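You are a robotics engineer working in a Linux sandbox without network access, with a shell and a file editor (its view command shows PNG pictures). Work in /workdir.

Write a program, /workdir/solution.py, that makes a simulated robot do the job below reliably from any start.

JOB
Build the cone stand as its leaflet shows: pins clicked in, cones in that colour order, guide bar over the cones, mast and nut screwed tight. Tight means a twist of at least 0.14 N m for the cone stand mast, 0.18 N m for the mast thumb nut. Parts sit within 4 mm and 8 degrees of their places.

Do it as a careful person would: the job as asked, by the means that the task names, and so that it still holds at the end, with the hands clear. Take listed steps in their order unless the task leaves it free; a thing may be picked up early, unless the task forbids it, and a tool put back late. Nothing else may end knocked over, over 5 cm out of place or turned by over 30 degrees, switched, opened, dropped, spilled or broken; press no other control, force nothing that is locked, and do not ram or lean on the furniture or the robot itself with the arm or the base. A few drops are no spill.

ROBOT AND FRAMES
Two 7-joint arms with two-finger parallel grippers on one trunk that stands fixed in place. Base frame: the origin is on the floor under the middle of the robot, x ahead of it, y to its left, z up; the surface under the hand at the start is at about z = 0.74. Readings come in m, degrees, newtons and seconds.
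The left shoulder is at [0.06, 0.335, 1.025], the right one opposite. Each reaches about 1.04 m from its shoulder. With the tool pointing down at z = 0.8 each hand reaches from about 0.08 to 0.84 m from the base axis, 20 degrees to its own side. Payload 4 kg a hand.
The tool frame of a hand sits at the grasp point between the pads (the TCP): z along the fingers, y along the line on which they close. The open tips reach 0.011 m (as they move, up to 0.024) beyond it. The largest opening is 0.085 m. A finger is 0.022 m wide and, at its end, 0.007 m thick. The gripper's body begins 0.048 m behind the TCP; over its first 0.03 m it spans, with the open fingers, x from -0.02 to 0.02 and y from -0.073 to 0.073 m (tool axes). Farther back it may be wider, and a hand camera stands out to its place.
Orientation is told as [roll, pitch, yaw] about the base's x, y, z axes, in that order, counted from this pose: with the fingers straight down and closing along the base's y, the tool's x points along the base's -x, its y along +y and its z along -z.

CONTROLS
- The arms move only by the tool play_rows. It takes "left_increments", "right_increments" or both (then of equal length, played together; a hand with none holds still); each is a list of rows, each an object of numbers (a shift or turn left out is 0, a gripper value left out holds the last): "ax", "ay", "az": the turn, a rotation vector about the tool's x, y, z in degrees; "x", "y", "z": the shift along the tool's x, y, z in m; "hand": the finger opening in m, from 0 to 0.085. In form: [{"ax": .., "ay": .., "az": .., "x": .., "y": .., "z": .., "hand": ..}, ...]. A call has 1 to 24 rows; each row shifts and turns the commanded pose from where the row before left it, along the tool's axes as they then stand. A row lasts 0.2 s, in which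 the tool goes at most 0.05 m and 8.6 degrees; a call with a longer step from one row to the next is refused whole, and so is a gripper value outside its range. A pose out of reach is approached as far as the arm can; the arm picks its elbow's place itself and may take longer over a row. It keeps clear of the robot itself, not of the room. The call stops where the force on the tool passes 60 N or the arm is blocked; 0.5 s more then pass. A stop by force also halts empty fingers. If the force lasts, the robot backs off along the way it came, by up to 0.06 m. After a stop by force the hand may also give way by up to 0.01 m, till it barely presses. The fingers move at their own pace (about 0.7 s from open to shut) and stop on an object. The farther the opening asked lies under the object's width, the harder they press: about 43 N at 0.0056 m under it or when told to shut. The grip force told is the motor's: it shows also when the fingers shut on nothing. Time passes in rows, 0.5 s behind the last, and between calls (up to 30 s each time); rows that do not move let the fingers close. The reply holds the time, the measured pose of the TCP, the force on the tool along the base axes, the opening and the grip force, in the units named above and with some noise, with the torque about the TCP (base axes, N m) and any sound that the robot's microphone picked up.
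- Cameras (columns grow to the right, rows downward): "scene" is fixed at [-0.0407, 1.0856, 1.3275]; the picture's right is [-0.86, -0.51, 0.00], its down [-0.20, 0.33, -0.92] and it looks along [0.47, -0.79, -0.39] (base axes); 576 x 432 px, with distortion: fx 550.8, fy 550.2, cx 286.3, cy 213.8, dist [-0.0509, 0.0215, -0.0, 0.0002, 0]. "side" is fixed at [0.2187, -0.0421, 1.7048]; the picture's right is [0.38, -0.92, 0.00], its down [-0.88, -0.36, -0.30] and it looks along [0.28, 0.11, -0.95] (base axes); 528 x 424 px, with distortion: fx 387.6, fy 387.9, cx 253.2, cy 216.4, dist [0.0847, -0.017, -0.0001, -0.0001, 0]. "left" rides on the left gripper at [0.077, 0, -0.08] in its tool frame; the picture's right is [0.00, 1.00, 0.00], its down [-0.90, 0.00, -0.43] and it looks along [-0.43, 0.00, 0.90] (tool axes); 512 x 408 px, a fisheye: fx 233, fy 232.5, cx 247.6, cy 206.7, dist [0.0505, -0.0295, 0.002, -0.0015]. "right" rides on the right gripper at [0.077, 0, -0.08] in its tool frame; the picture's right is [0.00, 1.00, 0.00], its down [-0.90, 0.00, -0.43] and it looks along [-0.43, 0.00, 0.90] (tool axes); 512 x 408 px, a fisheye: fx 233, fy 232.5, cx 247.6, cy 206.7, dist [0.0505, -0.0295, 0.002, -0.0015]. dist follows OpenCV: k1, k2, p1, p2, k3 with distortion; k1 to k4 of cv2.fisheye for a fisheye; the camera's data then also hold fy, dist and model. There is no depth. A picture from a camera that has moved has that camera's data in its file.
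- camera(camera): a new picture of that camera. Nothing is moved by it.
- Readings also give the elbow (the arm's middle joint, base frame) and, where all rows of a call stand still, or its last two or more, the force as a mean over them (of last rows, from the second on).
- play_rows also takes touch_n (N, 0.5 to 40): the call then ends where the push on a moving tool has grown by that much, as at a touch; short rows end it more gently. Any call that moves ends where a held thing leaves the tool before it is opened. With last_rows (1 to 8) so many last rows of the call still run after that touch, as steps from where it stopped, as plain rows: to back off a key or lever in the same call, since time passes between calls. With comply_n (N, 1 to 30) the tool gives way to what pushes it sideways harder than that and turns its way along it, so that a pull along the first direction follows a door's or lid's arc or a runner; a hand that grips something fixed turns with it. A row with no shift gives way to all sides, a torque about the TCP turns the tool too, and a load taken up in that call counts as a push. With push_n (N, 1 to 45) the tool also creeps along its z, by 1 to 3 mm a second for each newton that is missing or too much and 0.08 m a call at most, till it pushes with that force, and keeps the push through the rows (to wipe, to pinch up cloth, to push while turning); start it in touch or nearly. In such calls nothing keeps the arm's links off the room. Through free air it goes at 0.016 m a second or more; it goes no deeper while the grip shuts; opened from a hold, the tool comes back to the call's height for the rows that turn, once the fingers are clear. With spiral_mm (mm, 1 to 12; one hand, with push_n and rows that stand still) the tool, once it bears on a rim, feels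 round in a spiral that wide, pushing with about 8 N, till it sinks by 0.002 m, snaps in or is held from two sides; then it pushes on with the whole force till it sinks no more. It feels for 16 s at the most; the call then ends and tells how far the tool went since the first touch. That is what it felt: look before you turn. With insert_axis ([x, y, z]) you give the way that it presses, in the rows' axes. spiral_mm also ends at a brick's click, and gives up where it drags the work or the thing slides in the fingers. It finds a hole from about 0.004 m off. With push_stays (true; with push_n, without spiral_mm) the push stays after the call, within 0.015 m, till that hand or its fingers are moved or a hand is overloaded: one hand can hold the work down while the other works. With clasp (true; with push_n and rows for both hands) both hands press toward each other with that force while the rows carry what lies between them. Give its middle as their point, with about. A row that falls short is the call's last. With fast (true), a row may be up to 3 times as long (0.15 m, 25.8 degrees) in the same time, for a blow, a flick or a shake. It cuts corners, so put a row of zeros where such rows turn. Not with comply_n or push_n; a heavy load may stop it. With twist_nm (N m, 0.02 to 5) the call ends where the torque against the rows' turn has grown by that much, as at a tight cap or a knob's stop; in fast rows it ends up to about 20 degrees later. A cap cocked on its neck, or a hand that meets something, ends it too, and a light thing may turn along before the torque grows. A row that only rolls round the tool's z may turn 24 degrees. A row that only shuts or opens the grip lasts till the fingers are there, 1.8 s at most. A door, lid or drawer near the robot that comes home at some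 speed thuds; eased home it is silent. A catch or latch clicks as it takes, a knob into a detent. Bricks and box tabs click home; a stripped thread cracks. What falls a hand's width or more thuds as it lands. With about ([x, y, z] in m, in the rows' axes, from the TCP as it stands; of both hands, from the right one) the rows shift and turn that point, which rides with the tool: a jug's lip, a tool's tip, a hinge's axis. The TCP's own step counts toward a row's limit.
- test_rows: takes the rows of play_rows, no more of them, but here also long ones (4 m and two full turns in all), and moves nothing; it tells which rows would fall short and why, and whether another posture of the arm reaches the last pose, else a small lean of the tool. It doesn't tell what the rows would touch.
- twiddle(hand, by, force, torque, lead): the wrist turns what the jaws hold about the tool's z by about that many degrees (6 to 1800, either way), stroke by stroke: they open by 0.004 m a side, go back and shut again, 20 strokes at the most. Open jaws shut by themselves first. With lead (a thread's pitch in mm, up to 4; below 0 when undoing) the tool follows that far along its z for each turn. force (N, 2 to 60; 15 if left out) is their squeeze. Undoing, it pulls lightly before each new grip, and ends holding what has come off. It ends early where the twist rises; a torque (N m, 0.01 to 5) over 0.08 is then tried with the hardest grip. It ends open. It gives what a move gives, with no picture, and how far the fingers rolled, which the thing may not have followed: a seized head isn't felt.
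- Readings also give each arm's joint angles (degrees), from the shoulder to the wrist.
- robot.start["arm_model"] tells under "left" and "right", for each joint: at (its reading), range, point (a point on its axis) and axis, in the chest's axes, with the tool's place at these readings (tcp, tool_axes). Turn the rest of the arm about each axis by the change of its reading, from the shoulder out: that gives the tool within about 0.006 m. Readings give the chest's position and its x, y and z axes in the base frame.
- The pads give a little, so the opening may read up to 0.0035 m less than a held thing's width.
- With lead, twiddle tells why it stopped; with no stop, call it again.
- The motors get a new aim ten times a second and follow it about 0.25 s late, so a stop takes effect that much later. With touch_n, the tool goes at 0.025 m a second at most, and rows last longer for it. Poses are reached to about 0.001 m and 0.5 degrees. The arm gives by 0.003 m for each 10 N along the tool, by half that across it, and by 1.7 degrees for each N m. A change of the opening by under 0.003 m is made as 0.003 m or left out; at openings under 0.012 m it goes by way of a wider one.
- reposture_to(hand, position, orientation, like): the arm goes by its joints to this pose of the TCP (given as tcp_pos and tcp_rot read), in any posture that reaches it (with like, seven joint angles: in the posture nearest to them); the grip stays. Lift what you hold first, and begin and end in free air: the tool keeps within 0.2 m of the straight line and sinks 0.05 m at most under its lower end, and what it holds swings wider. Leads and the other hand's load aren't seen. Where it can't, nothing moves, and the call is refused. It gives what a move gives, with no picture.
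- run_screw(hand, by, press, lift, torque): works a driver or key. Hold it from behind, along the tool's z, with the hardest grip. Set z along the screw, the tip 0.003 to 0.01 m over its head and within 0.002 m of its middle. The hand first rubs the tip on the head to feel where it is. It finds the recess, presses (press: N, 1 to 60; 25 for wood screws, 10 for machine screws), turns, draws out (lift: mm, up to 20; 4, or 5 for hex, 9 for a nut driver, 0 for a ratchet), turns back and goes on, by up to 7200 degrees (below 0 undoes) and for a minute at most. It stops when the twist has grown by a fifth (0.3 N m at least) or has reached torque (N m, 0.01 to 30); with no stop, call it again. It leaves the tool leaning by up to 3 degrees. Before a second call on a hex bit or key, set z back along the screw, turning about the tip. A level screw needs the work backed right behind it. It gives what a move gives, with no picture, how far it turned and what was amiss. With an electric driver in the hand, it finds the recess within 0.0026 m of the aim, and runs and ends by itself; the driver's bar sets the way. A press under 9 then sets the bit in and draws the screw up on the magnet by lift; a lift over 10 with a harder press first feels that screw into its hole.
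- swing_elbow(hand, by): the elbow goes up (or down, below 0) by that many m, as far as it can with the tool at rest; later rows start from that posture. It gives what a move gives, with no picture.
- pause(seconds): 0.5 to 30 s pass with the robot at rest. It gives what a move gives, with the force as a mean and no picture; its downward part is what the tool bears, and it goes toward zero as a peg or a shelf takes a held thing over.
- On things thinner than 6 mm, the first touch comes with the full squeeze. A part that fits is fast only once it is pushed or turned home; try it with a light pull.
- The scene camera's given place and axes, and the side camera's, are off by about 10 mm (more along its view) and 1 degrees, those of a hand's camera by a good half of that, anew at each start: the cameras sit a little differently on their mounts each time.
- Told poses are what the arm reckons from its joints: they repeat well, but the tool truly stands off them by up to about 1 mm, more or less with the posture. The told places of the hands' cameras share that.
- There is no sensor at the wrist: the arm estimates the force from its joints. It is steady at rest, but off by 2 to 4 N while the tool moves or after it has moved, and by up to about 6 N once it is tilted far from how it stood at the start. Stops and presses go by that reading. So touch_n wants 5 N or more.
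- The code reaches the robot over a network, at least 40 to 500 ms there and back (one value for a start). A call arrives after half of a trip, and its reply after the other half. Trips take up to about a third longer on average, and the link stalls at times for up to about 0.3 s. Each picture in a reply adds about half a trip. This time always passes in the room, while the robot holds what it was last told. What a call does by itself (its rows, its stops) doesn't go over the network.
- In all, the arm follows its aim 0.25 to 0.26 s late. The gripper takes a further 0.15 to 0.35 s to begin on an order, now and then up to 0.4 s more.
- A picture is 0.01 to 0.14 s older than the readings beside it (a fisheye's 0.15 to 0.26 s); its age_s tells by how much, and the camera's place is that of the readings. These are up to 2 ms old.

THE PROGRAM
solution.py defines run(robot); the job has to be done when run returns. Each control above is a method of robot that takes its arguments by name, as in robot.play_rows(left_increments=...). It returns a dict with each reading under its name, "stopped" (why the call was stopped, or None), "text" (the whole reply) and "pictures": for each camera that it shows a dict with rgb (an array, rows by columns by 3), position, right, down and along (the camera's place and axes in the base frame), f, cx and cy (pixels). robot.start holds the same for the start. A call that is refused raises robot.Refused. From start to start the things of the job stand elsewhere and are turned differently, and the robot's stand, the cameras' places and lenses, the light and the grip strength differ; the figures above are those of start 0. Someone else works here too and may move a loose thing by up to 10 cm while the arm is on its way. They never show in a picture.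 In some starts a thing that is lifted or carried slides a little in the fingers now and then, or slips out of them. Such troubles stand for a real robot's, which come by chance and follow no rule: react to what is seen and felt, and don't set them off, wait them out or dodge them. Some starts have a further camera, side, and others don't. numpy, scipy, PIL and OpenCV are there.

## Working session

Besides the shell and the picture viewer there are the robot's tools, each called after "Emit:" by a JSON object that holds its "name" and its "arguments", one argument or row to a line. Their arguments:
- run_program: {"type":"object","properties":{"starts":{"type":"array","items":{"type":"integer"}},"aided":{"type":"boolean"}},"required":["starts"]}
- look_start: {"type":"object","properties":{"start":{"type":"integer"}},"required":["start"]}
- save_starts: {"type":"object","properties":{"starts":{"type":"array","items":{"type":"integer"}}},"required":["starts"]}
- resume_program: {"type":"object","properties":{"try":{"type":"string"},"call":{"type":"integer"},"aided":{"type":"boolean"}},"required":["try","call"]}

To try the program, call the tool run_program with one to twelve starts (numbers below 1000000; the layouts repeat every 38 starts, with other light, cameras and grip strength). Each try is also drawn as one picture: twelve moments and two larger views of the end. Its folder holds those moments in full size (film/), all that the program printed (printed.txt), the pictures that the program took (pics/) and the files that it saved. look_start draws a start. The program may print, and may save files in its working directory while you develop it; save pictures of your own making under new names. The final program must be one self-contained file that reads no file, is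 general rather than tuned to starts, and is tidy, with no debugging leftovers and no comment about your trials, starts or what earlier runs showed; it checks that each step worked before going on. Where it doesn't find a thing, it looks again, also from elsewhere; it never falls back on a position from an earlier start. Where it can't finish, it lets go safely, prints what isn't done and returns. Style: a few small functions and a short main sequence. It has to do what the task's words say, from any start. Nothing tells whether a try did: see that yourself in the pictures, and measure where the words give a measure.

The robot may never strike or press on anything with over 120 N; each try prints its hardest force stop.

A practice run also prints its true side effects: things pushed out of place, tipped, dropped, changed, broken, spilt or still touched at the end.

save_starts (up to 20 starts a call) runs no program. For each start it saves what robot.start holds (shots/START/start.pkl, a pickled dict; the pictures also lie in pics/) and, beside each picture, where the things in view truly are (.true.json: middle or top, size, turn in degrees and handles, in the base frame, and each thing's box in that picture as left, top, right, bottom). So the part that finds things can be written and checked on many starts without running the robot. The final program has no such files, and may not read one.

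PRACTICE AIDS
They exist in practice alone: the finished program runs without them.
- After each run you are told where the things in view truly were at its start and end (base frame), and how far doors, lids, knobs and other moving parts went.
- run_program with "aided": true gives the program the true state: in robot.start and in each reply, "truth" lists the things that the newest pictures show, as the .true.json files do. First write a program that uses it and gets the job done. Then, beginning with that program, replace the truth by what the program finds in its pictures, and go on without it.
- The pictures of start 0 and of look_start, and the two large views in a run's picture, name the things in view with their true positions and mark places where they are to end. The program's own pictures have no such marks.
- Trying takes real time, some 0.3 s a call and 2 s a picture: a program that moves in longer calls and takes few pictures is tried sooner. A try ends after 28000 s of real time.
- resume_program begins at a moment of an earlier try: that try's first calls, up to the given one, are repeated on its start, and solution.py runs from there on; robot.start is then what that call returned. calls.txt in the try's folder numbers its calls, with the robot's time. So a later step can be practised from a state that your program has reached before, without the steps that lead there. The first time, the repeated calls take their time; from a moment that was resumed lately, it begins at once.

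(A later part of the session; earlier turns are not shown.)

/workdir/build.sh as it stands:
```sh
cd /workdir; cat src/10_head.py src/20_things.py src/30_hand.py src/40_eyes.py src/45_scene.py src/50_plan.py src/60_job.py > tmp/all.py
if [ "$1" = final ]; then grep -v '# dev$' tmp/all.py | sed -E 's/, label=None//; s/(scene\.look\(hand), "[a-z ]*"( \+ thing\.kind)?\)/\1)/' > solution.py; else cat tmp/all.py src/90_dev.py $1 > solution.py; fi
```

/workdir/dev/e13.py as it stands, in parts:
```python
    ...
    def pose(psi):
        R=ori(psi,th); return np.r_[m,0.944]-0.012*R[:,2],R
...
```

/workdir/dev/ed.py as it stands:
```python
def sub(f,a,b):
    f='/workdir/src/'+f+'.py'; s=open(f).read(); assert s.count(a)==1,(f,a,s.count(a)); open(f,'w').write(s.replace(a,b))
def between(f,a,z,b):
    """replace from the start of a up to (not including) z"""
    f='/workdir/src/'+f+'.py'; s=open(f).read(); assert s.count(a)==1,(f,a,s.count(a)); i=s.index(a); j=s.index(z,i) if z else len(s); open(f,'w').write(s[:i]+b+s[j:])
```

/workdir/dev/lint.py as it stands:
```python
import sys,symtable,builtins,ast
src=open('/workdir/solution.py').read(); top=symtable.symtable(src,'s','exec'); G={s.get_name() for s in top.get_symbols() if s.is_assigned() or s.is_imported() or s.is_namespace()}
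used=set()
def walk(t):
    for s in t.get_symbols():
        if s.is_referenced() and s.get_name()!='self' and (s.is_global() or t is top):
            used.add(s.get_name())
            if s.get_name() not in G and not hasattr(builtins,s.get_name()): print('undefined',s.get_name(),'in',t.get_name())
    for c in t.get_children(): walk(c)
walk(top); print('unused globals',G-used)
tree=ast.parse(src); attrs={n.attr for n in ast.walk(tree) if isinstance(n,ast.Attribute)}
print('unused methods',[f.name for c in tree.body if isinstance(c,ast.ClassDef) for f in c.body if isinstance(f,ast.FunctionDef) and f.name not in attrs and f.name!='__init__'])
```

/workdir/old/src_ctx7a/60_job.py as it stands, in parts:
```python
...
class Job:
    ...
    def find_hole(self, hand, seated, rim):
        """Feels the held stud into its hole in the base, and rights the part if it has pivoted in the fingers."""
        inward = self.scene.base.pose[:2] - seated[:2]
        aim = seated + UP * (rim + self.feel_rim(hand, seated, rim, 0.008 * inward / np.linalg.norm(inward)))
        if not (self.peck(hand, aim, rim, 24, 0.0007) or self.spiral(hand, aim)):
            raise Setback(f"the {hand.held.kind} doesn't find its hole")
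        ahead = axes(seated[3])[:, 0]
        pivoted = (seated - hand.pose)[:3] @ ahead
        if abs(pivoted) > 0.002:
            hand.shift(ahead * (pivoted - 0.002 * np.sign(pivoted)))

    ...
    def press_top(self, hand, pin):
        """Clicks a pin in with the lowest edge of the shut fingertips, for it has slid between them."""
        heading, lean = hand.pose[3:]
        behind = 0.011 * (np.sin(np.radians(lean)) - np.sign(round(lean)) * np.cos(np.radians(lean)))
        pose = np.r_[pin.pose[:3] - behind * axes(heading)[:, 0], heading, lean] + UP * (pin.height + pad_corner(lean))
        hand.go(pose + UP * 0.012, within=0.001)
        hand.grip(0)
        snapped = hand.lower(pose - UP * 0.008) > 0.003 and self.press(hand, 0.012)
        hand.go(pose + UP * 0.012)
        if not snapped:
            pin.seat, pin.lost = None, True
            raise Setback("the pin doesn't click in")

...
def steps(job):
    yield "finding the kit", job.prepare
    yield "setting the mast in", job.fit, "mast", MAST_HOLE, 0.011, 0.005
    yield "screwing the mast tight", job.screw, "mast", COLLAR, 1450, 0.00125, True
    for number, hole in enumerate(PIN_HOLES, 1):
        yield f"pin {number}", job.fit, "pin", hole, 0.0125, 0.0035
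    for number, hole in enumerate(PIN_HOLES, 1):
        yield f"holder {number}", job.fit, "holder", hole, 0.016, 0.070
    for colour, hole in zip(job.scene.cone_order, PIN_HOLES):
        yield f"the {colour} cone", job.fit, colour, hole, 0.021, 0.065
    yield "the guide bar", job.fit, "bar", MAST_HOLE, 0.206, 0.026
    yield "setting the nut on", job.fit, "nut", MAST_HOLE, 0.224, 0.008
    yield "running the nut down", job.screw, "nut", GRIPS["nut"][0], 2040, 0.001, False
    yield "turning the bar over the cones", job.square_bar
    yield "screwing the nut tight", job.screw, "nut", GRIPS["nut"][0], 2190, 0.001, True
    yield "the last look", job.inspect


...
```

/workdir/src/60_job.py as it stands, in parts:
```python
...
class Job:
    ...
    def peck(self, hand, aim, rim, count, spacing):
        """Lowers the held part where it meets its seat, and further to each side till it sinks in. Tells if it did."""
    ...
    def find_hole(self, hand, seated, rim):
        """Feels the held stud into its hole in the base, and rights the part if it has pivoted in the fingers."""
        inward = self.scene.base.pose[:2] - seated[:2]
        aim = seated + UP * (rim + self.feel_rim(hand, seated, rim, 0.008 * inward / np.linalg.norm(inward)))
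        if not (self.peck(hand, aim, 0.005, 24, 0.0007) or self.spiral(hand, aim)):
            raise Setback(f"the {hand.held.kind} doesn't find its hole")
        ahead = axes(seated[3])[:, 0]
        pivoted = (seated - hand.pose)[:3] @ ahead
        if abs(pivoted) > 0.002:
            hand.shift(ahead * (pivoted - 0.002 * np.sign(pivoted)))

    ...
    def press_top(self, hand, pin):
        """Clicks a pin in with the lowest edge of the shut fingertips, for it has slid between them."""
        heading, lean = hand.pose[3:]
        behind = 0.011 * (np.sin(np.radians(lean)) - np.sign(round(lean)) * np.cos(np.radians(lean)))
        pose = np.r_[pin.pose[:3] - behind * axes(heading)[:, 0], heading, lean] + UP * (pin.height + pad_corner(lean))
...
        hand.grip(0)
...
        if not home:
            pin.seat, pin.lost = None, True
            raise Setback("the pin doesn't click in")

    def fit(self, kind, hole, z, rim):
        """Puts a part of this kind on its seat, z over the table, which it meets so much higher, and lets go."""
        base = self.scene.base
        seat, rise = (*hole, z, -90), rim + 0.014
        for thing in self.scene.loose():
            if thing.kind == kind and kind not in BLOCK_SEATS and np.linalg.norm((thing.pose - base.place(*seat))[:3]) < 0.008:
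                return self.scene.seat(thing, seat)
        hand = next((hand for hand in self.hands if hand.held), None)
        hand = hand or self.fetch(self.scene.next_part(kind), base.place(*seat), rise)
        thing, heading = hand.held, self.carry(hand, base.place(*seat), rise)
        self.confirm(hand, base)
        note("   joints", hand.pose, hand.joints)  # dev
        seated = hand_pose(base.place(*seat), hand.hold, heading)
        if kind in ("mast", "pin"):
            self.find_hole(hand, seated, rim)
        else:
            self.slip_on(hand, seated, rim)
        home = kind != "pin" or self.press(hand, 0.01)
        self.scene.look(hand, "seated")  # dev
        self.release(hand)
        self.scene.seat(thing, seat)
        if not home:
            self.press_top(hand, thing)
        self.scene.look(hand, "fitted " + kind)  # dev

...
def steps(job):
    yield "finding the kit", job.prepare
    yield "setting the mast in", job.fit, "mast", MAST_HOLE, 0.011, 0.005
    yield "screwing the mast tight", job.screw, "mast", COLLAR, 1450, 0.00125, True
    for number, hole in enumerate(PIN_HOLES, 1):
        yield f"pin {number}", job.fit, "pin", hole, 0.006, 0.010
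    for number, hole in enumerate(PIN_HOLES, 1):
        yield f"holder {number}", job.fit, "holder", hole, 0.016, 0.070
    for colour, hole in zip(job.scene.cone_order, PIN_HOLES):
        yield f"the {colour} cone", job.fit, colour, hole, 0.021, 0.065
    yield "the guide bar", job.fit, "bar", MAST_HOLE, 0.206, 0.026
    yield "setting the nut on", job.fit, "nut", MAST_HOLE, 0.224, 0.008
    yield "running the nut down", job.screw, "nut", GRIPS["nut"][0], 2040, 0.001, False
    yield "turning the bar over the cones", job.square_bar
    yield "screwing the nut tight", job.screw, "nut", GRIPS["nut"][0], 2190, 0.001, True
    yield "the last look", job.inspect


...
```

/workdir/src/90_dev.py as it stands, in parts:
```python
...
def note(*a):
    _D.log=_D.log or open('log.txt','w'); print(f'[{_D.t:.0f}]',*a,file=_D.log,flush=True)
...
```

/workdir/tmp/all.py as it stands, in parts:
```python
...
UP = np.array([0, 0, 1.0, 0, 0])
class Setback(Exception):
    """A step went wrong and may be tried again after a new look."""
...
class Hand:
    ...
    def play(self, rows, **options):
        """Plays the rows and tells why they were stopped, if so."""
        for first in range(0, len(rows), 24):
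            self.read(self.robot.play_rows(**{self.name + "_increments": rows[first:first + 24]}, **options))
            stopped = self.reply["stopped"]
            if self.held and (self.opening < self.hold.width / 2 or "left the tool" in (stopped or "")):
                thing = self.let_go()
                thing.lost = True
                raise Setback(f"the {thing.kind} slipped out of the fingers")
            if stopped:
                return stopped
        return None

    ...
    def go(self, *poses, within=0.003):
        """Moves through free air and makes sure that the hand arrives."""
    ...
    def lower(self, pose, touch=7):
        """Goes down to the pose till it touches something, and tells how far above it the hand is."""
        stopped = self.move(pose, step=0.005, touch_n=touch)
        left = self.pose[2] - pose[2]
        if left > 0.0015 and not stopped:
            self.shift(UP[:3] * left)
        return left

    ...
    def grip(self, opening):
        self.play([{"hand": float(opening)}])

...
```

```bash
cd /workdir && cat src/40_eyes.py
```

```text
# ---------------------------------------------------------------- seeing

# The colour of each kind against the table, in logarithms: red over green, green over blue, least and most brightness.
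TINTS = {"base": (0.6, 0.05, -1.1, -0.2), "print": (0.6, 0.05, -2, -0.7), "block": (0.31, 0.38, -1.0, -0.2),
         "orange": (0.62, 0.7, -1.3, 0), "teal": (-0.76, 0, -1.3, 0), "pink": (0.44, -0.14, -0.6, 0.2),
         "nut": (0.25, 0.7, -1.4, 0.4), "pin": (0.02, 0.01, 0.22, 9), "bar": (0, -0.05, -9, -0.8),
         "holder": (0, -0.04, -9, -1.2), "mast": (0, -0.04, -9, -1.2)}
CELL = 0.004
GRID = np.mgrid[0.15:1.1:CELL, -0.6:0.6:CELL].transpose(1, 2, 0)
HIDDEN = 9.0
RISES = np.arange(0, 0.033, CELL)  # how much higher than on the bare table a fallen thing may lie


def tinted(thing):
    """The slabs of a thing that have its colour."""
    return thing.slabs[:1 if thing.kind in COLOURS else 2 if thing.kind == "mast" else None]


def sample(image, pixels, outside=0.0, how=cv2.INTER_LINEAR):
    pixels = pixels.astype(np.float32).reshape(len(pixels), -1, 2)
    return cv2.remap(image, pixels, None, how, borderValue=outside)


def mounted(seen, mount):
    """Points in a camera's told axes, put right by the turn and shift by which it truly sits off."""
    return seen + np.cross(mount[..., :3], seen) + mount[..., 3:]


class View:
    """A picture from a hand's camera: its colours, measured against the table around them, and how streaky it is."""

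    def __init__(self, hand, picture):
        self.picture, self.name, self.mount = picture, hand.name, hand.mount
        self.axes = np.array([picture["right"], picture["down"], picture["along"]]).T
        balls = hand_balls(hand.opening)
        balls = balls[(balls[:, 0] < 0.03) & (balls[:, 2] > -0.105)]
        self.fingers = hand.pose[:3] + balls[:, :3] @ hand.axes.T, balls[:, 3]
        red, green, blue = np.log(cv2.GaussianBlur(picture["rgb"].astype(np.float32), (0, 0), 0.6) + 6).transpose(2, 0, 1)
        light = (red + green + blue) / 3
        colours, self.plain = self.balanced(np.dstack([red - green, green - blue, light]))
        self.colours = np.dstack([colours, cv2.GaussianBlur(abs(cv2.Laplacian(light, -1, ksize=3)), (0, 0), 1)])

    def blind(self):
        """The pixels that show the fingers or nothing."""
        picture, centres = self.picture, self.seen(self.fingers[0])
        blind = np.ones(picture["rgb"].shape[:2], np.uint8)
        cv2.circle(blind, (int(picture["cx"]), int(picture["cy"])), int(1.06 * picture["f"]), 0, -1)
        for pixel, size in zip(self.pixels(centres), self.fingers[1] / np.linalg.norm(centres, axis=1)):
            cv2.circle(blind, pixel.astype(int), int(1.3 * picture["f"] * size + 2), 1, -1)
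        return blind

    def balanced(self, colours):
        """The colours less that of the table nearby, and the pixels that look like bare table."""
        grid = np.mgrid[0.25:0.9:0.01, -0.4:0.4:0.01, TABLE:1].transpose(1, 2, 3, 0).reshape(-1, 3)
        pixels, blind = self.pixels(self.seen(grid)), self.blind()
        table = sample(colours, pixels)[sample(blind, pixels, 1) == 0]
        colours = colours - np.median(table[table[:, 2] >= np.median(table[:, 2])], axis=0)
        usual = np.zeros_like(colours)
        for darker in (0.8, 0.2):
            plain = (np.hypot(*colours.transpose(2, 0, 1)[:2]) < 0.1) & ((usual - colours)[..., 2] < darker) & (blind == 0)
            sums = cv2.GaussianBlur(np.dstack([colours * plain[..., None], plain]).astype(np.float32), (0, 0), 14)
            usual = sums[..., :3] / (sums[..., 3:] + 0.02)
        return colours - usual, plain

    def seen(self, points):
        return mounted((points - self.picture["position"]) @ self.axes, self.mount)

    def pixels(self, seen):
        picture, aside = self.picture, np.linalg.norm(seen[..., :2], axis=-1, keepdims=True) + 1e-9
        angle = np.minimum(np.arctan2(aside, seen[..., 2:]), 1.5)
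        bent = angle * np.polyval([*picture["dist"][3::-1], 1], angle ** 2)
        return seen[..., :2] / aside * bent * (picture["f"], picture["fy"]) + (picture["cx"], picture["cy"])

    def cover(self, things):
        """For each pixel, how high the known thing is that it shows, and that thing's number, from 1."""
        cover = np.zeros((*self.colours.shape[:2], 2), np.float32)
        lines = []
        for number, thing in enumerate(things, 1):
            for slab in thing.slabs:
                points = thing.world(rings(slab, 0.02, 0.01 if thing.kind == "leaflet" else 0.003, 16))
                lines += zip(points[..., 2].mean(1), [number] * len(points), self.pixels(self.seen(points)))
        for height, number, line in sorted(lines, key=lambda line: line[0]):
            cv2.fillPoly(cover, [np.round(8 * line).astype(np.int32)], (height, number), shift=3)
        cover[self.blind() > 0] = HIDDEN, 0
        return cover


def likeness(colours, kind):
    """How much colours look like this kind of thing: 1 for its own, 0 for that of the table."""
    red, blue, least, most = TINTS[kind]

    def off(colours):
        shade = colours[..., 2] - np.clip(colours[..., 2], least, most)
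        return np.sqrt((colours[..., 0] - red) ** 2 + (colours[..., 1] - blue) ** 2 + (0.6 * shade) ** 2)

    chrome = np.clip(1.3 * colours[..., 3] - 0.15, 0, 0.5) if kind == "mast" else 0
    return np.maximum(1 - off(colours) / off(np.zeros(3)), chrome).astype(np.float32)


def overhead(layers, height):
    """A map of a measure at this height; it is high only where all pictures that see the place agree."""
    count, total, squares = 0.5, 0, 1e-6
    for view, measure, cover in layers:
        pixels = view.pixels(view.seen(np.dstack([GRID, np.full(GRID.shape[:2], height)])))
        visible = sample(cover, pixels, HIDDEN, cv2.INTER_NEAREST) < height - 0.003
        values = visible * sample(measure, pixels)
        count, total, squares = count + visible, total + values, squares + values ** 2
    return (total / count * (total ** 2 / squares / count) ** 1.5).astype(np.float32)


def table_top(views):
    """The cells of the grid that lie on the table."""
    plain = overhead([(view, view.plain.astype(np.float32), view.blind()) for view in views], TABLE) > 0.3
    _, patches = cv2.connectedComponents(cv2.erode(plain.astype(np.uint8), np.ones((5, 5))))
    largest = patches == np.bincount(patches[patches > 0], minlength=2).argmax()
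    return cv2.fillConvexPoly(np.zeros(plain.shape), cv2.convexHull(cv2.findNonZero(largest.astype(np.uint8))), 1)


def search(model, views, things, table):
    """Moves the model across the table to where it best explains the pictures, and tells how well it does."""
    layers = []
    for view in views:
        cover = view.cover(things)
        alike = [thing.kind == "leaflet" or TINTS[thing.kind] == TINTS[model.kind] for thing in things]
        alike = np.array([False, *alike])[cover[..., 1].astype(int)]
        like = likeness(view.colours, model.kind)
        layers.append((view, 2 * like ** 3 if model.kind == "mast" else like, cover[..., 0] + np.float32(HIDDEN) * alike))
    shape = Thing(model.kind, model.pose * [0, 0, 1, 0, 1])
    shape.slabs = tinted(shape)
    heights = shape.world(np.c_[shape.slabs[:, :2], shape.slabs[:, 4:6].mean(1)])[:2, 2]
    maps = [np.max([overhead(layers, height + rise) for rise in (RISES if model.fallen else [0])], axis=0) for height in heights]
    half = int(np.hypot(*shape.world(shape.skin()).T[:2]).max() / CELL) + 4
    cells = np.mgrid[-half:half + 1, -half:half + 1, :1].transpose(1, 2, 3, 0)[:, :, 0] * CELL
    best = -1
    for heading in range(0, 360, 3) if shape.pose[4] or shape.slabs[:, 2:4].any() else [0]:
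        shape.pose[3] = heading
        distances = np.array([shape.distance(cells + height * UP[:3]) for height in heights])
        inside, around = distances < CELL / 2, (distances > 0.005) & (distances < 0.014)
        kernels = inside / inside.sum() - 1.2 * around / around.sum()
        score = table * sum(cv2.filter2D(level, -1, kernel) for level, kernel in zip(maps, kernels))
        if score.max() > best:
            best, model.pose[:4] = score.max(), np.r_[GRID[np.unravel_index(score.argmax(), score.shape)], shape.pose[2:4]]
    return best


def glance(views, points, measure):
    """The mean of a measure of the colours that the pictures show at each of the points."""
    total, count = 0, 1e-6
    for view in views:
        pixels = view.pixels(view.seen(points))
        visible = sample(view.blind(), pixels, 1) == 0
        total, count = total + visible * measure(sample(view.colours, pixels)), count + visible
    return (total / count).reshape(points.shape[:-1])


def prop_up(model, views):
    """Raises and tilts the model of a fallen thing to where the pictures show most of its colour."""
    skin = np.concatenate([np.concatenate(rings(slab * [1, 1, 1, 1, 1, 1, 0.7, 0.7], 0.02, 0.01, 6)) for slab in tinted(model)])
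    middle = model.world(skin.mean(0))
    poses = np.array([model.pose + (0, 0, 0, 0, tilt) for tilt in (range(-30, 31, 3) if model.lying() or model.kind == "bar" else [0])])
    poses[:, :3] = middle - axes(poses[:, 3], poses[:, 4]) @ skin.mean(0)
    poses = np.concatenate([poses + UP * rise for rise in RISES])
    points = poses[:, None, :3] + skin @ np.swapaxes(axes(poses[:, 3], poses[:, 4]), 1, 2)
    like = glance(views, points, lambda colours: likeness(colours, model.kind)).mean(1)
    model.pose = poses[(like - (points[..., 2].min(1) < TABLE - 0.003)).argmax()]


def silhouette(thing, eye):
    """Points of a thing's outline as seen from the eye, each with its tangent and outward way, in its own frame."""
    eye, up, pieces = thing.local(eye), UP[:3], []
    for slab in tinted(thing):
        z0, z1, r0, r1 = slab[4:]
        core, ways = rim(slab, 0.005, 40)
        low, high = core + r0 * ways + z0 * up, core + r1 * ways + z1 * up
        facing = ((eye - low) * (ways + up * (r0 - r1) / (z1 - z0))).sum(1) > 0
        for points, shown, out in ((low, eye[2] < z0, -up), (high, eye[2] > z1, up)):
            pieces.append(np.stack([points, np.cross(up, ways), ways + out], 1)[facing != shown])
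        for i in [] if slab[2:4].any() else np.flatnonzero(facing != np.roll(facing, 1)):
            pieces.append(np.stack(np.broadcast_arrays(spaced(low[i], high[i], 0.003), high[i] - low[i], ways[i]), 1))
    return np.concatenate(pieces)


def edges(view, cover, thing, number, reach):
    """Looks for the thing's outline within so many pixels of where it should be.

    Gives the visible points of the outline, and for each the normal of the plane through the camera
    in which the edge was found, and how sure that edge is.
    """
    outline = silhouette(thing, view.picture["position"])
    points, focal = thing.world(outline[:, 0]), view.picture["f"]
    rays = view.seen(points)
    tangents, outwards = (view.seen(points + outline[:, i] @ axes(*thing.pose[3:]).T) - rays for i in (1, 2))
    rays /= np.linalg.norm(rays, axis=1, keepdims=True)
    normals = np.cross(tangents, rays)
    normals *= (np.sign((normals * outwards).sum(1)) / (np.linalg.norm(normals, axis=1) + 1e-12))[:, None]
    steps = np.arange(-reach - 2, reach + 2.1, 0.5)
    pixels = view.pixels(rays[:, None] + steps[:, None] / focal * normals[:, None])
    height, shown = sample(cover, pixels[:, len(steps) // 2 + 5], (HIDDEN, 0), cv2.INTER_NEAREST)[:, 0].T
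    visible = (shown != number) & (height < points[:, 2] + 0.003)
    colours = sample(view.colours, pixels)
    like = 2 * colours[..., 2] if thing.kind == "pin" else likeness(colours, thing.kind)
    strength = np.linalg.norm((colours[:, 5:-3] - colours[:, 3:-5]) * (1, 1, 0.5, 0), axis=-1)
    sure = np.maximum(like[:, :-8] - like[:, 8:], 0)
    peaks = (strength >= np.roll(strength, 1, 1)) & (strength >= np.roll(strength, -1, 1))
    merit = (peaks * sure * np.sqrt(strength) * np.exp(-(steps[4:-4] / reach) ** 2 / 2))[:, 1:-1]
    row, best = np.arange(len(points)), merit.argmax(1)
    before, peak, after = (strength[row, best + i] for i in range(3))
    offsets = steps[best + 5] + np.clip(0.25 * (after - before) / (2 * peak - before - after + 1e-6), -0.25, 0.25)
    sure = np.minimum(sure[row, best + 1] / 0.4, 1) * (merit[row, best] > 0)
    return outline[visible, 0], (focal * normals - offsets[:, None] * rays)[visible], sure[visible]


def freedom(thing, views):
    """How far each part of a thing's pose may be off before it is seen. One picture can't tell a height."""
    return (0.004, 0.004, 0.003, 5, 3) if thing.fallen and len(views) > 1 else (0.003, 0.003, 1e-6, 2, 1e-4)


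def adjust(subjects, views, things, reaches=(8, 5, 3, 2), mounts=()):
    """Fits the subjects' poses, and any camera mounts given, to their outlines in the pictures.

    Tells for each subject how many points of its outline were in sight, and what share of them was found.
    """
    things = subjects + [thing for thing in things if thing not in subjects]
    start = np.concatenate([thing.pose for thing in subjects] + list(mounts))
    start[5 * len(subjects):] = 0
    spread = np.concatenate([freedom(thing, views) for thing in subjects] + [[0.012] * 3 + [0.005, 0.005, 0.015]] * len(mounts))
    for reach in reaches:
        found = []
        for view in views:
            cover = view.cover(things)
            found += [(i, view, *edges(view, cover, thing, i + 1, reach)) for i, thing in enumerate(subjects)]
        counts = [len(entry[2]) for entry in found]
        owner = np.repeat([entry[0] for entry in found], counts)
        local, planes, sure = (np.concatenate([entry[i] for entry in found]) for i in (2, 3, 4))
        eyes, eye_axes, side = (np.repeat([get(entry[1]) for entry in found], counts, axis=0) for get in (
            lambda view: view.picture["position"], lambda view: view.axes, lambda view: view.name == "right"))

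        def misses(pose_step=0, mount_step=0):
            poses = (np.array([thing.pose for thing in subjects]) + pose_step)[owner]
            points = poses[:, :3] + np.einsum("nij,nj->ni", axes(poses[:, 3], poses[:, 4]), local)
            seen = mounted(np.einsum("ni,nij->nj", points - eyes, eye_axes),
                           np.repeat([entry[1].mount for entry in found], counts, axis=0) + mount_step)
            return (planes * seen).sum(1) / np.linalg.norm(seen, axis=1)

        slopes, miss = np.zeros((len(owner), len(start))), misses()
        for i, step in enumerate(1e-5 * np.eye(5)):
            slopes[np.arange(len(owner)), 5 * owner + i] = (misses(pose_step=step) - miss) / 1e-5
        for i, step in enumerate(1e-5 * np.eye(6) if mounts else []):
            slopes[np.arange(len(owner)), 5 * len(subjects) + 6 * side + i] = (misses(mount_step=step) - miss) / 1e-5
        now, change = np.concatenate([thing.pose for thing in subjects] + list(mounts)), np.zeros(len(start))
        for scale in reach * np.array([1, 0.5, 0.3, 0.25]):
            weighted = slopes.T * sure / (1 + ((miss + slopes @ change) / scale) ** 2)
            change = np.linalg.solve(weighted @ slopes + np.diag(spread ** -2.0), (start - now) / spread ** 2 - weighted @ miss)
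        for values, step in zip([thing.pose for thing in subjects] + list(mounts),
                                np.split(change, np.cumsum([5] * len(subjects) + [6] * len(mounts)))):
            values += step
    counts = np.bincount(owner, minlength=len(subjects))
    agree = sure / (1 + (miss + slopes @ change) ** 4)
    return counts, np.bincount(owner, agree, len(subjects)) / np.maximum(counts, 1)
```

```bash
cd /workdir && cat src/50_plan.py; cat dev/x_slip.py; cat dev/sum.sh; cat dev/ed.py
```

```text
# ---------------------------------------------------------------- planning

TRAVEL = 0.87  # height of the fingertips over all loose parts


def clearance(poses, balls, things):
    """Least distance from the balls, carried along to each pose, to the things."""
    centres = poses[..., None, :3] + balls[:, :3] @ np.swapaxes(tool_axes(poses), -1, -2)
    least = np.full(poses.shape[:-1], 0.06)
    for thing in things:
        span = 0.11 + 2 * abs(thing.slabs[:, :4]).max() + thing.height * thing.lying()
        near = (centres[..., 2] - balls[:, 3] < thing.top() + 0.06) & (abs(centres[..., :2] - thing.pose[:2]).max(-1) < span)
        distances = np.ones(near.shape)
        distances[near] = thing.distance(centres[near])
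        least = np.minimum(least, (distances - balls[:, 3]).min(-1))
    return least


def laden_balls(pose, opening, thing):
    """Balls that fill a hand at this pose and cover the thing that it carries, if any."""
    load = thing.world(thing.skin()) if thing else np.zeros((0, 3))
    return np.r_[hand_balls(opening), np.c_[(load - pose[:3]) @ tool_axes(pose), np.full(len(load), 0.002)]]


def crowding(clear):
    return (np.maximum(0.04 - clear, 0) / 0.12) ** 2


def waypoints(hand, ends):
    """Poses within the arm's reach by way of which it might go from one end to the other."""
    random = np.random.default_rng(0)
    poses = [end + UP * rise for end in ends for rise in (0.02, 0.04, 0.08, 0.13, 0.2, 0.26)]
    poses += [end + np.r_[random.uniform([-0.2, -0.15, 0], [0.06, 0.15, 0.25]) * spread, 0, 0]
              for end in ends for spread in [0.4, 1, 1] * 20]
    poses += [np.r_[hand.shoulder[:2] * [1, 0.6] + [ahead, 0], 1.1, end[3], end[4] * share]
              for end in ends for ahead in (0.36, 0.5) for share in (0, 1)]
    return np.array(poses)[hand.strain(np.array(poses)) < 1]


def route(hand, start, goal, balls, things):
    """Poses that lead to the goal, short and well clear of the things; None if there is no way."""
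    nodes, things = np.r_[[start, goal], waypoints(hand, (start, goal))], [*things, TABLE_TOP]
    room = clearance(nodes, balls, things)
    least, usable = min(0.008, room[:2].min() - 0.002), (room > 0.01) | (np.arange(len(nodes)) < 2)
    nodes, room = nodes[usable], room[usable]
    lengths = np.linalg.norm((nodes[:, None] - nodes) * [1, 1, 1, 0.002, 0.003], axis=-1)
    guesses = lengths + 0.05 + 3 * (crowding(room[:, None]) + crowding(room))
    costs = np.full(lengths.shape, np.nan)
    for tries in range(300):
        total, before = dijkstra(np.where(np.isnan(costs), guesses * (1 + tries / 40), costs), indices=0,
                                 return_predecessors=True)
        if total[1] > 1000:
            break
        path = [1]
        while path[0] != 0:
            path.insert(0, before[path[0]])
        legs = [(a, b) for a, b in zip(path, path[1:]) if np.isnan(costs[a, b])]
        if not legs:
            return nodes[path[1:]]
        for a, b in legs:
            poses = np.linspace(nodes[a], nodes[b], int(lengths[a, b] / 0.012) + 3)[1:-1]
            clear = clearance(poses, balls, things)
            blocked = clear.min() < least or hand.strain(poses).max() > max(hand.strain(nodes[a]), 1) + 0.01
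            costs[a, b] = 1000 * blocked + lengths[a, b] + 0.05 + crowding(clear).sum()
            if blocked:
                like = np.exp(-(lengths[a][:, None] ** 2 + lengths[b] ** 2) / 0.1 ** 2)
                guesses += 0.15 * like
    return None


def pad_corner(lean):
    """How far the lowest corner of a leaning pad lies under the middle of its end."""
    return 0.011 * (abs(np.cos(np.radians(lean))) + abs(np.sin(np.radians(lean))))


def hold_at(thing, width, low, lean):
    """A hold with the pads' lowest edge so high on the part. They reach no lower than a lying part's underside."""
    shallow = max(pad_corner(lean) - width / 2 + 0.0015, 0) * thing.lying()
    return Hold(np.array([-np.sign(lean) * shallow, 0, low + pad_corner(lean)]), lean, width, None,
                width + (0.011 if thing.fallen else 0.018))


def bar_hold(on_stem, lean, turn):
    """A hold on the guide bar's hub or stem."""
    ahead, width = (0.033 * np.cos(np.radians(turn)), 0.012) if on_stem else (0, 0.021)
    return Hold(np.array([ahead, 0, 0.001 + pad_corner(lean)]), lean, width, turn, width + 0.018)


def hand_pose(pose, hold, heading):
    """Where a hand with this hold and heading is while the part has the given pose."""
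    tilt = pose[4] * np.cos(np.radians(pose[3] - heading))
    x, y, z = pose[:3] + axes(heading, tilt) @ hold.offset
    return np.array([x, y, max(z, TABLE + 0.001 + pad_corner(hold.lean + tilt)), heading, hold.lean + tilt])


def over(thing, pose):
    """How far a hand at this pose has to rise to be clear of the thing between its fingers."""
    return thing.top() + pad_corner(pose[4]) + 0.01 - pose[2]


def rate_headings(hand, thing, hold, rise, things):
    """Headings at which the hand can hold the thing and rise from there, each with a cost."""
    if hold.turn is not None:
        headings = (thing.pose[3] + hold.turn) % 360 + np.array([-360, 0])
    elif thing.lying():
        headings = thing.pose[3] % 180 + np.array([-360, -180, 0, 180])
    else:
        headings = np.arange(-240, 241, 10.0)
    poses = np.array([hand_pose(thing.pose, hold, heading) for heading in headings])
    rise = max(rise, over(thing, poses[0]))
    columns = poses[:, None] + spaced(0, rise, 0.02)[:, None] * UP
    strain = hand.strain(columns).max(1)
    usable = (strain < 1) & (-52 < poses[:, 4]) & (poses[:, 4] < 70)
    columns, balls = columns[usable], hand_balls(hold.opening)
    clear = np.min([clearance(columns, balls, things), clearance(columns, balls[PAD_BALLS:], [thing]) + 0.01,
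                    clearance(columns, balls[PAD_BALLS:], [TABLE_TOP]) * 2], axis=(0, 2))
    costs = np.where(clear > (0 if thing.fallen else 0.004), (np.maximum(0.025 - clear, 0) / 0.008) ** 2 + 1.5 * strain[usable] ** 8, np.inf)
    return headings[usable], costs


def holds(thing):
    """The ways to hold a thing as it stands or lies, each with a cost."""
    if thing.kind == "bar":
        return [(cost + 3 * on_stem, bar_hold(on_stem, lean, turn))
                for lean, cost in LEANS.items() for on_stem in range(1 + thing.fallen) for turn in (0, 180)]
    leans = STEEP_LEANS if thing.lying() else {-40: 0, 55: 4} if thing.kind == "mast" else LEANS
    return [(cost + 1.5 * rank, hold_at(thing, width, low, lean)) for lean, cost in leans.items()
            for rank, (width, low) in enumerate((LYING_GRIPS if thing.lying() else GRIPS)[thing.kind])]


def grasps(hands, thing, others, tried=()):
    """Yields each (least cost, hand, hold, headings, their costs) with which the thing can be taken, best first."""
    options = [(cost + 3 * tried.count((hand, hold.lean)), hand, hold) for cost, hold in holds(thing) for hand in hands]
    for least, hand, hold in sorted(options, key=lambda option: option[0]):
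        headings, costs = rate_headings(hand, thing, hold, 0.04, others)
        if (costs < np.inf).any():
            yield least, hand, hold, headings, least + costs


def plan_transfer(thing, takes, goal, rise, others):
    """The best (cost, hand, hold, heading at the thing) of the grasps to take it to the goal; cost inf if there is none."""
    plans = []
    for least, hand, hold, headings, costs in takes:
        if sum(plan[0] < least for plan in plans) > 2:
            break
        puts, put_costs = rate_headings(hand, Thing(thing.kind, goal), hold, rise, others)
        costs = costs[:, None] + put_costs + abs(headings[:, None] - puts) / 200
        if (costs < np.inf).any():
            i, j = np.unravel_index(costs.argmin(), costs.shape)
            plans.append((costs.min(), hand, hold, headings[i], hand_pose(goal, hold, puts[j]) + rise * UP))
    for cost, hand, hold, heading, end in sorted(plans, key=lambda plan: plan[0])[:6]:
        start = hand_pose(thing.pose, hold, heading)
        if route(hand, start + 0.04 * UP, end, laden_balls(start, hold.width, thing), others) is not None:
            return cost, hand, hold, heading
    return np.inf, None, None, None


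def free_spots(thing, attitude, others):
    """Poses with this (z, heading, lean) at empty places among the kit's parts, the roomiest and handiest first."""
    hull = cv2.convexHull(np.array([other.home[:2] for other in [thing, *others] if other.kind != "leaflet"], np.float32))
    skin = Thing(thing.kind, (0, 0, *attitude)).world(thing.skin())
    corners = skin[np.r_[skin.argmin(0)[:2], skin.argmax(0)[:2]], :2]
    spots = np.array([(x, y, 0, 0, 0) for x in np.arange(0.3, 0.9, 0.02) for y in np.arange(-0.5, 0.5, 0.02)
                      if all(cv2.pointPolygonTest(hull, (x + dx, y + dy), True) > -0.04 for dx, dy in corners)])
    room = clearance(spots, np.c_[skin * [1, -1, -1], np.zeros(len(skin))], others)
    chosen = []
    for i in np.argsort(np.linalg.norm(spots[:, :2] - (0.55, 0), axis=1) - 4 * room):
        if room[i] > 0.02 and all(np.linalg.norm(spots[i, :2] - spot[:2]) > 0.055 for spot in chosen):
            chosen.append(spots[i] + (0, 0, *attitude))
    return chosen


def plan_relay(hands, thing, takes, goal, rise, others):
    """A good (cost, spot, plan to there) to take a thing to the goal by way of a spot on the table.

    A fallen thing may be stood up there, or only be turned so that it can be stood up next.
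    """
    best, stands = (np.inf, None, None), thing.kind not in BLOCK_SEATS
    if not takes:
        return best
    spots = free_spots(thing, (TABLE, goal[3], 0), others)[:14] if stands else []
    if thing.lying():
        z, lean = LYING[thing.kind]
        turned = [free_spots(thing, (TABLE + z, heading, lean), others)[:5] for heading in range(0, 360, 45)]
        spots += [row[rank] for rank in range(5) for row in turned if rank < len(row)]
    for number, spot in enumerate(spots):
        there = Thing(thing.kind, spot)
        first = plan_transfer(thing, takes, spot, 0.06, others)
        if first[0] < best[0]:
            ahead = (np.r_[spot[:2], TABLE, 0, 0], 0.06) if stands and there.lying() else (goal, rise)
            onward = plan_transfer(there, grasps(hands, there, others), *ahead, others)[0] + 15 * (stands and there.lying())
            best = min(best, (first[0] + onward, spot, first[1:]), key=lambda relay: relay[0])
        if best[0] < min(take[4].min() for take in takes) + 2 + number:
            break
    return best




# ---- dev harness: let go of some parts on their way, once each
CHANCE = {"mast": 0.6, "pin": 0.4, "holder": 0.3, "bar": 0.4, "nut": 0.3, "orange": 0.25, "teal": 0.25, "pink": 0.25}
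_carry, _run = Job.carry, run
def carry(self, hand, goal, rise):
    t = hand.held
    if getattr(t, "drawn", False) or rise == 0.06: return _carry(self, hand, goal, rise)
    t.drawn = True
    if _D.rnd.random() > CHANCE[t.kind]: return _carry(self, hand, goal, rise)
    plain = hand.play
    def play(rows, **o):
        del hand.play
        k = int(_D.rnd.integers(0, len(rows))); note("DROP", t.kind, k, len(rows))
        for r in rows[k:]: r["hand"] = float(hand.hold.width + 0.02)
        hand.let_go().lost = True
        plain(rows[:k + 3]); hand.grip(0)
        raise Setback(f"the {t.kind} was let go")
    hand.play = play
    return _carry(self, hand, goal, rise)
Job.carry = carry
def run(robot):
    _D.rnd = np.random.default_rng(int(robot.start["left_tcp_pos"][0] * 1e4) + int(robot.start["right_tcp_pos"][1] * -1e4))
    _run(robot)
# sum.sh RUNPREFIX : short summary of logs
for d in /workdir/runs/$1*; do echo "== $(basename $d) $(tail -1 $d/calls.txt | cut -d' ' -f1-3) pecks=$(grep -c '] peck' $d/log.txt) spirals=$(grep -c '] spiral' $d/log.txt) untw=$(grep -c UNTWIST $d/log.txt) $(tail -n2 $d/printed.txt | cut -c1-200)"; grep -E 'SETBACK|HELD UP|relay| fallen|opening|set down' $d/log.txt | sed -E 's/ \[\[.*//; s/np.float64//g; s/([0-9]\.[0-9]{2})[0-9]{4,}/\1/g' | cut -c1-170 | head -${2:-12}; done
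def sub(f,a,b):
    f='/workdir/src/'+f+'.py'; s=open(f).read(); assert s.count(a)==1,(f,a,s.count(a)); open(f,'w').write(s.replace(a,b))
def between(f,a,z,b):
    """replace from the start of a up to (not including) z"""
    f='/workdir/src/'+f+'.py'; s=open(f).read(); assert s.count(a)==1,(f,a,s.count(a)); i=s.index(a); j=s.index(z,i) if z else len(s); open(f,'w').write(s[:i]+b+s[j:])
```

```bash
cd /workdir && cp -r src old/src_ctx7a && cat > dev/e7.py <<'EOF'
from ed import *
sub('60_job','self.peck(hand, aim, rim, 24, 0.0007) or','self.peck(hand, aim, 0.005, 24, 0.0007) or')
sub('60_job','job.fit, "pin", hole, 0.0125, 0.0035','job.fit, "pin", hole, 0.006, 0.010')
between('60_job','        hand.go(pose + UP * 0.012, within=0.001)\n        hand.grip(0)\n        snapped','    def fit(','''        hand.go(pose + UP * 0.02, within=0.001)
        hand.grip(0)
        met = hand.lower(pose - UP * 0.006) > 0.003
        note("top", met, (hand.pose - pose)[:3] * 1000)  # dev
        home = met and (self.press(hand, 0.012) or hand.pose[2] < pose[2] + 0.002)
        hand.go(pose + UP * 0.02)
        if not home:
            pin.seat, pin.lost = None, True
            raise Setback("the pin doesn't click in")

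''')
EOF
./py e7.py; cat > dev/x_top.py <<'EOF'


# ---- dev harness: skip the press in the grip, so that the pins are clicked in from the top; stop after the pins
_press, _steps = Job.press, steps
def press(self, hand, most):
    return False if hand.held else _press(self, hand, most)
Job.press = press
def steps(job):
    for s in _steps(job):
        if s[0].startswith("holder"): return
        if "screwing" in s[0]: s = (*s[:4], 300, s[5], False)
        yield s
EOF
sh build.sh dev/x_top.py; ./py lint.py; ls runs | tail -5
```

```text
unused globals {'run'}
unused methods []
038_start90
038_start91
038_start92
038_start93
038_start94
```

Emit:
{"name": "run_program", "arguments": {
  "starts": [95,96],
  "aided": true
}}

```text
start 95: the program ran to its end; ended at 377 s after 280 calls; force stops 0; side effects: none; picture: runs/039_start95/film.png
truly, at the start (base frame, m): cone stand base middle [0.652, 0.125, 0.748], turned -91.0 degrees; cone holder middle [0.521, -0.171, 0.762], turned -47.0 degrees; hemming thread cone middle [0.645, -0.289, 0.789], turned -39.0 degrees; cone holder middle [0.301, -0.016, 0.762], turned 82.0 degrees; hemming thread cone middle [0.648, -0.185, 0.789], turned -4.0 degrees; cone holder middle [0.748, -0.251, 0.762], turned -154.0 degrees; hemming thread cone middle [0.338, -0.17, 0.789], turned 97.0 degrees; thread guide bar middle [0.436, 0.124, 0.746], turned -171.0 degrees; cone stand mast middle [0.694, -0.071, 0.869], turned -87.0 degrees; spool pin middle [0.549, -0.08, 0.796], turned -87.0 degrees; spool pin middle [0.594, -0.077, 0.796], turned -87.0 degrees; spool pin middle [0.639, -0.075, 0.796], turned -87.0 degrees; mast thumb nut middle [0.471, -0.036, 0.747], turned -109.0 degrees; pin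 block middle [0.624, -0.075, 0.753], turned -87.0 degrees; quilt block frame middle [0.595, 0.385, 0.749], turned -90.0 degrees; cone stand leaflet middle [0.842, 0.016, 0.873], turned -88.0 degrees
truly, at the end (base frame, m): cone stand base middle [0.652, 0.125, 0.748], turned -91.0 degrees; cone holder middle [0.521, -0.171, 0.762], turned -47.0 degrees; hemming thread cone middle [0.645, -0.289, 0.789], turned -39.0 degrees; cone holder middle [0.301, -0.016, 0.762], turned 82.0 degrees; hemming thread cone middle [0.648, -0.185, 0.789], turned -4.0 degrees; cone holder middle [0.748, -0.251, 0.762], turned -154.0 degrees; hemming thread cone middle [0.338, -0.17, 0.789], turned 97.0 degrees; thread guide bar middle [0.436, 0.124, 0.746], turned -171.0 degrees; cone stand mast middle [0.69, 0.124, 0.863], turned -54.0 degrees; spool pin middle [0.631, 0.196, 0.786], turned -78.0 degrees; spool pin middle [0.63, 0.125, 0.786], turned -46.0 degrees; spool pin middle [0.628, 0.056, 0.786], turned -87.0 degrees; mast thumb nut middle [0.471, -0.036, 0.747], turned -109.0 degrees; square patch middle [0.495, 0.535, 0.753], turned -90.0 degrees; strip patch middle [0.525, 0.6, 0.753], turned -90.0 degrees; strip patch middle [0.54, 0.665, 0.753], turned -90.0 degrees

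start 96: the program ran to its end; ended at 411 s after 267 calls; force stops 1, the hardest at 60 N; side effects: none; picture: runs/039_start96/film.png
truly, at the start (base frame, m): cone stand base middle [0.759, 0.283, 0.748], turned -94.0 degrees; cone holder middle [0.518, 0.076, 0.762], turned 9.0 degrees; hemming thread cone middle [0.392, -0.015, 0.789], turned -105.0 degrees; cone holder middle [0.722, -0.011, 0.762], turned 110.0 degrees; hemming thread cone middle [0.594, 0.02, 0.789], turned -177.0 degrees; cone holder middle [0.578, -0.078, 0.762], turned -93.0 degrees; hemming thread cone middle [0.692, -0.131, 0.789], turned 81.0 degrees; thread guide bar middle [0.629, 0.314, 0.746], turned -96.0 degrees; cone stand mast middle [0.728, 0.11, 0.869], turned -89.0 degrees; spool pin middle [0.583, 0.108, 0.796], turned -89.0 degrees; spool pin middle [0.628, 0.109, 0.796], turned -89.0 degrees; spool pin middle [0.673, 0.109, 0.796], turned -89.0 degrees; mast thumb nut middle [0.528, 0.258, 0.747], turned 32.0 degrees; pin block middle [0.658, 0.109, 0.753], turned -89.0 degrees; quilt block frame middle [0.695, 0.535, 0.749], turned -90.0 degrees
truly, at the end (base frame, m): cone stand base middle [0.759, 0.283, 0.748], turned -94.0 degrees; cone holder middle [0.518, 0.076, 0.762], turned 9.0 degrees; hemming thread cone middle [0.392, -0.015, 0.789], turned -105.0 degrees; cone holder middle [0.722, -0.011, 0.762], turned 110.0 degrees; hemming thread cone middle [0.594, 0.02, 0.789], turned -177.0 degrees; cone holder middle [0.578, -0.078, 0.762], turned -93.0 degrees; hemming thread cone middle [0.692, -0.131, 0.789], turned 81.0 degrees; thread guide bar middle [0.629, 0.314, 0.746], turned -96.0 degrees; cone stand mast middle [0.797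, 0.281, 0.863], turned 12.0 degrees; spool pin middle [0.741, 0.354, 0.786], turned -91.0 degrees; spool pin middle [0.737, 0.285, 0.786], turned -70.0 degrees; spool pin middle [0.733, 0.214, 0.786], turned -89.0 degrees; mast thumb nut middle [0.528, 0.258, 0.747], turned 32.0 degrees; square patch middle [0.595, 0.685, 0.753], turned -90.0 degrees; quilt block frame middle [0.695, 0.535, 0.749], turned -90.0 degrees
```

```bash
cd /workdir && for s in 95 96; do echo == $s; grep -E 'peck|spiral|click|top |rim|SETBACK|plan|fitted' runs/039_start$s/log.txt | cut -c1-220; cat runs/039_start$s/printed.txt | tail -3; done
```

```text
== 95
[103] plan mast 2.6 right 0.056 -40 -80.0 [27.2, 67.9, -46.9, 33.1, 42.7, 88.0, 107.0]
[140] rim -0.2
[140] peck 0 [-1.094  0.556 -4.76 ]
[154] v24 fitted mast base(0.652,0.125,0.74 y-91 t0) mast(0.69,0.124,0.751 y-114 t0)
[202] plan pin 0.4 left 0.043 0 10.0 [13.1, 44.9, -12.0, 47.3, 8.7, 78.4, -2.2]
[226] rim 0.0
[226] peck 0 [ 0.204 -0.271 -0.2  ]
[226] peck 1 [-1.322  0.306 -0.299]
[226] peck 2 [-0.684 -1.144 -0.   ]
[226] peck 3 [ 1.023  0.636 -0.2  ]
[226] peck 4 [-1.582  0.32  -4.3  ]
[246] top True [ 1.156 -0.261  7.243]
[246] click True [-0.612  0.443 -5.8  ] [ 0.3 -0.9 14.7]
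[262] v33 fitted pin base(0.652,0.125,0.74 y-91 t0) pin(0.631,0.196,0.746 y-78 t0)
[262] plan pin 1.8 left 0.047 25 20.0 [12.0, 46.7, -2.4, 69.0, 2.1, 64.5, -34.6]
[282] rim -0.2
[282] peck 0 [-0.04  -0.729  0.265]
[282] peck 1 [-0.949  0.864 -3.1  ]
[294] top True [1.225 0.335 7.789]
[294] click True [-0.831  0.169 -6.871] [-1.6 -1.7 23.8]
[311] v40 fitted pin base(0.652,0.125,0.74 y-91 t0) pin(0.63,0.125,0.746 y-46 t0)
[311] plan pin 0.7 right 0.045 15 80.0 [-45.0, 16.0, -23.1, 78.5, 6.4, 86.5, 22.0]
[339] rim -0.1
[339] peck 0 [ 0.083  0.768 -0.395]
[339] peck 1 [-0.645  0.37  -4.9  ]
[353] top True [ 1.08  -0.303  6.737]
[353] click True [-0.865 -0.62  -5.072] [ 2.3 -1.5 14. ]
[368] v47 fitted pin base(0.652,0.125,0.74 y-91 t0) pin(0.628,0.056,0.746 y-87 t0)
== 96
[112] plan mast 3.7 left 0.056 -40 90.0 [-21.3, 14.8, 10.3, 78.8, -2.8, 86.7, 31.4]
[155] rim 0.2
[155] peck 0 [-0.757 -0.16  -4.646]
[169] v24 fitted mast base(0.759,0.283,0.74 y-94 t0) mast(0.797,0.281,0.751 y-49 t0)
[229] plan pin 0.7 left 0.045 15 10.0 [3.9, 43.8, 0.8, 52.4, -1.1, 59.1, 1.6]
[256] rim -0.2
[256] peck 0 [ 0.437 -0.207 -0.4  ]
[256] peck 1 [-0.863  0.693 -4.5  ]
[273] top True [ 1.246 -0.03   7.561]
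[273] click True [-1.002 -0.065 -5.443] [-1.9  0.5 20.2]
[295] v33 fitted pin base(0.759,0.283,0.74 y-94 t0) pin(0.741,0.354,0.746 y-91 t0)
[295] plan pin 2.1 left 0.047 25 30.0 [0.4, 49.7, 3.5, 64.3, -0.7, 51.4, -8.2]
[320] rim -0.3
[320] peck 0 [-0.936  0.471 -4.364]
[330] top True [ 0.666 -0.651  7.923]
[330] click True [ 0.729  0.19  -5.763] [-1.2  0.9  4.2]
[352] v40 fitted pin base(0.759,0.283,0.74 y-94 t0) pin(0.737,0.284,0.746 y-70 t1)
[352] plan pin 0.7 left 0.045 15 20.0 [26.7, 53.2, 28.4, 65.1, -0.3, 52.8, -61.3]
[376] rim 0.5
[376] peck 0 [-0.48   0.827 -4.705]
[385] top True [ 0.707 -0.073  7.56 ]
[385] click True [-0.84   0.074 -5.463] [-1.1  0.6 16. ]
[404] v47 fitted pin base(0.759,0.283,0.74 y-94 t0) pin(0.733,0.214,0.746 y-89 t1)
```

```bash
cd /workdir && ls runs/039_start96 | grep -v pkl; grep -n -i 'force\|stop' runs/039_start96/calls.txt | cut -c1-260 | grep -v -i 'touch' | head; sed -n 1,3p runs/039_start96/calls.txt | cut -c1-300; grep -E 'stroke|HELD' runs/039_start96/log.txt | cut -c1-200
```

```text
calls.txt
film
film.png
log.txt
pics
printed.txt
solution.py
1 1.1 s play_rows
2 2.3 s play_rows
3 8.0 s play_rows
[169] strokes left 25 40.0 -50.0 [-3.2, 46.9, 17.4, 56.0, -53.5, 66.9, -99.9]
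[181]   stroke 77 77 0.0176 33.1 [0.28, -0.1, 0.18] True False [-8.7, 50.5, -15.0, 50.2, -4.0, 60.3, 40.0]
[181]   stroke 168 90 0.0176 33.5 [-0.16, -0.25, 0.2] False False [-10.7, 55.2, -19.1, 41.1, -3.8, 69.4, 52.7]
[181]   stroke 258 90 0.0176 33.9 [0.05, 0.11, 0.02] False False [-11.1, 55.3, -19.6, 41.2, -3.7, 69.4, 52.9]
[181]   stroke 300 43 0.0176 34.2 [-0.28, -0.01, 0.02] False False [4.8, 44.9, 1.8, 60.0, -0.9, 49.8, -0.8]
[229] v26 stroke base(0.759,0.283,0.74 y-94 t0) mast(0.797,0.281,0.75 y12 t0)
```

```bash
cd /workdir && cat > dev/e8.py <<'EOF'
from ed import *
sub('30_hand','''            stopped = self.reply["stopped"]
''','''            stopped = self.reply["stopped"]
            if stopped and not options: note("STOPPED", self.reply["time"], stopped, self.pose, self.force)  # dev
''')
EOF
./py e8.py; sh build.sh; ./py lint.py; sed -i 's/SETBACK|HELD UP|/SETBACK|HELD UP|STOPPED|/' dev/sum.sh
```

```text
unused globals {'run'}
unused methods []
```

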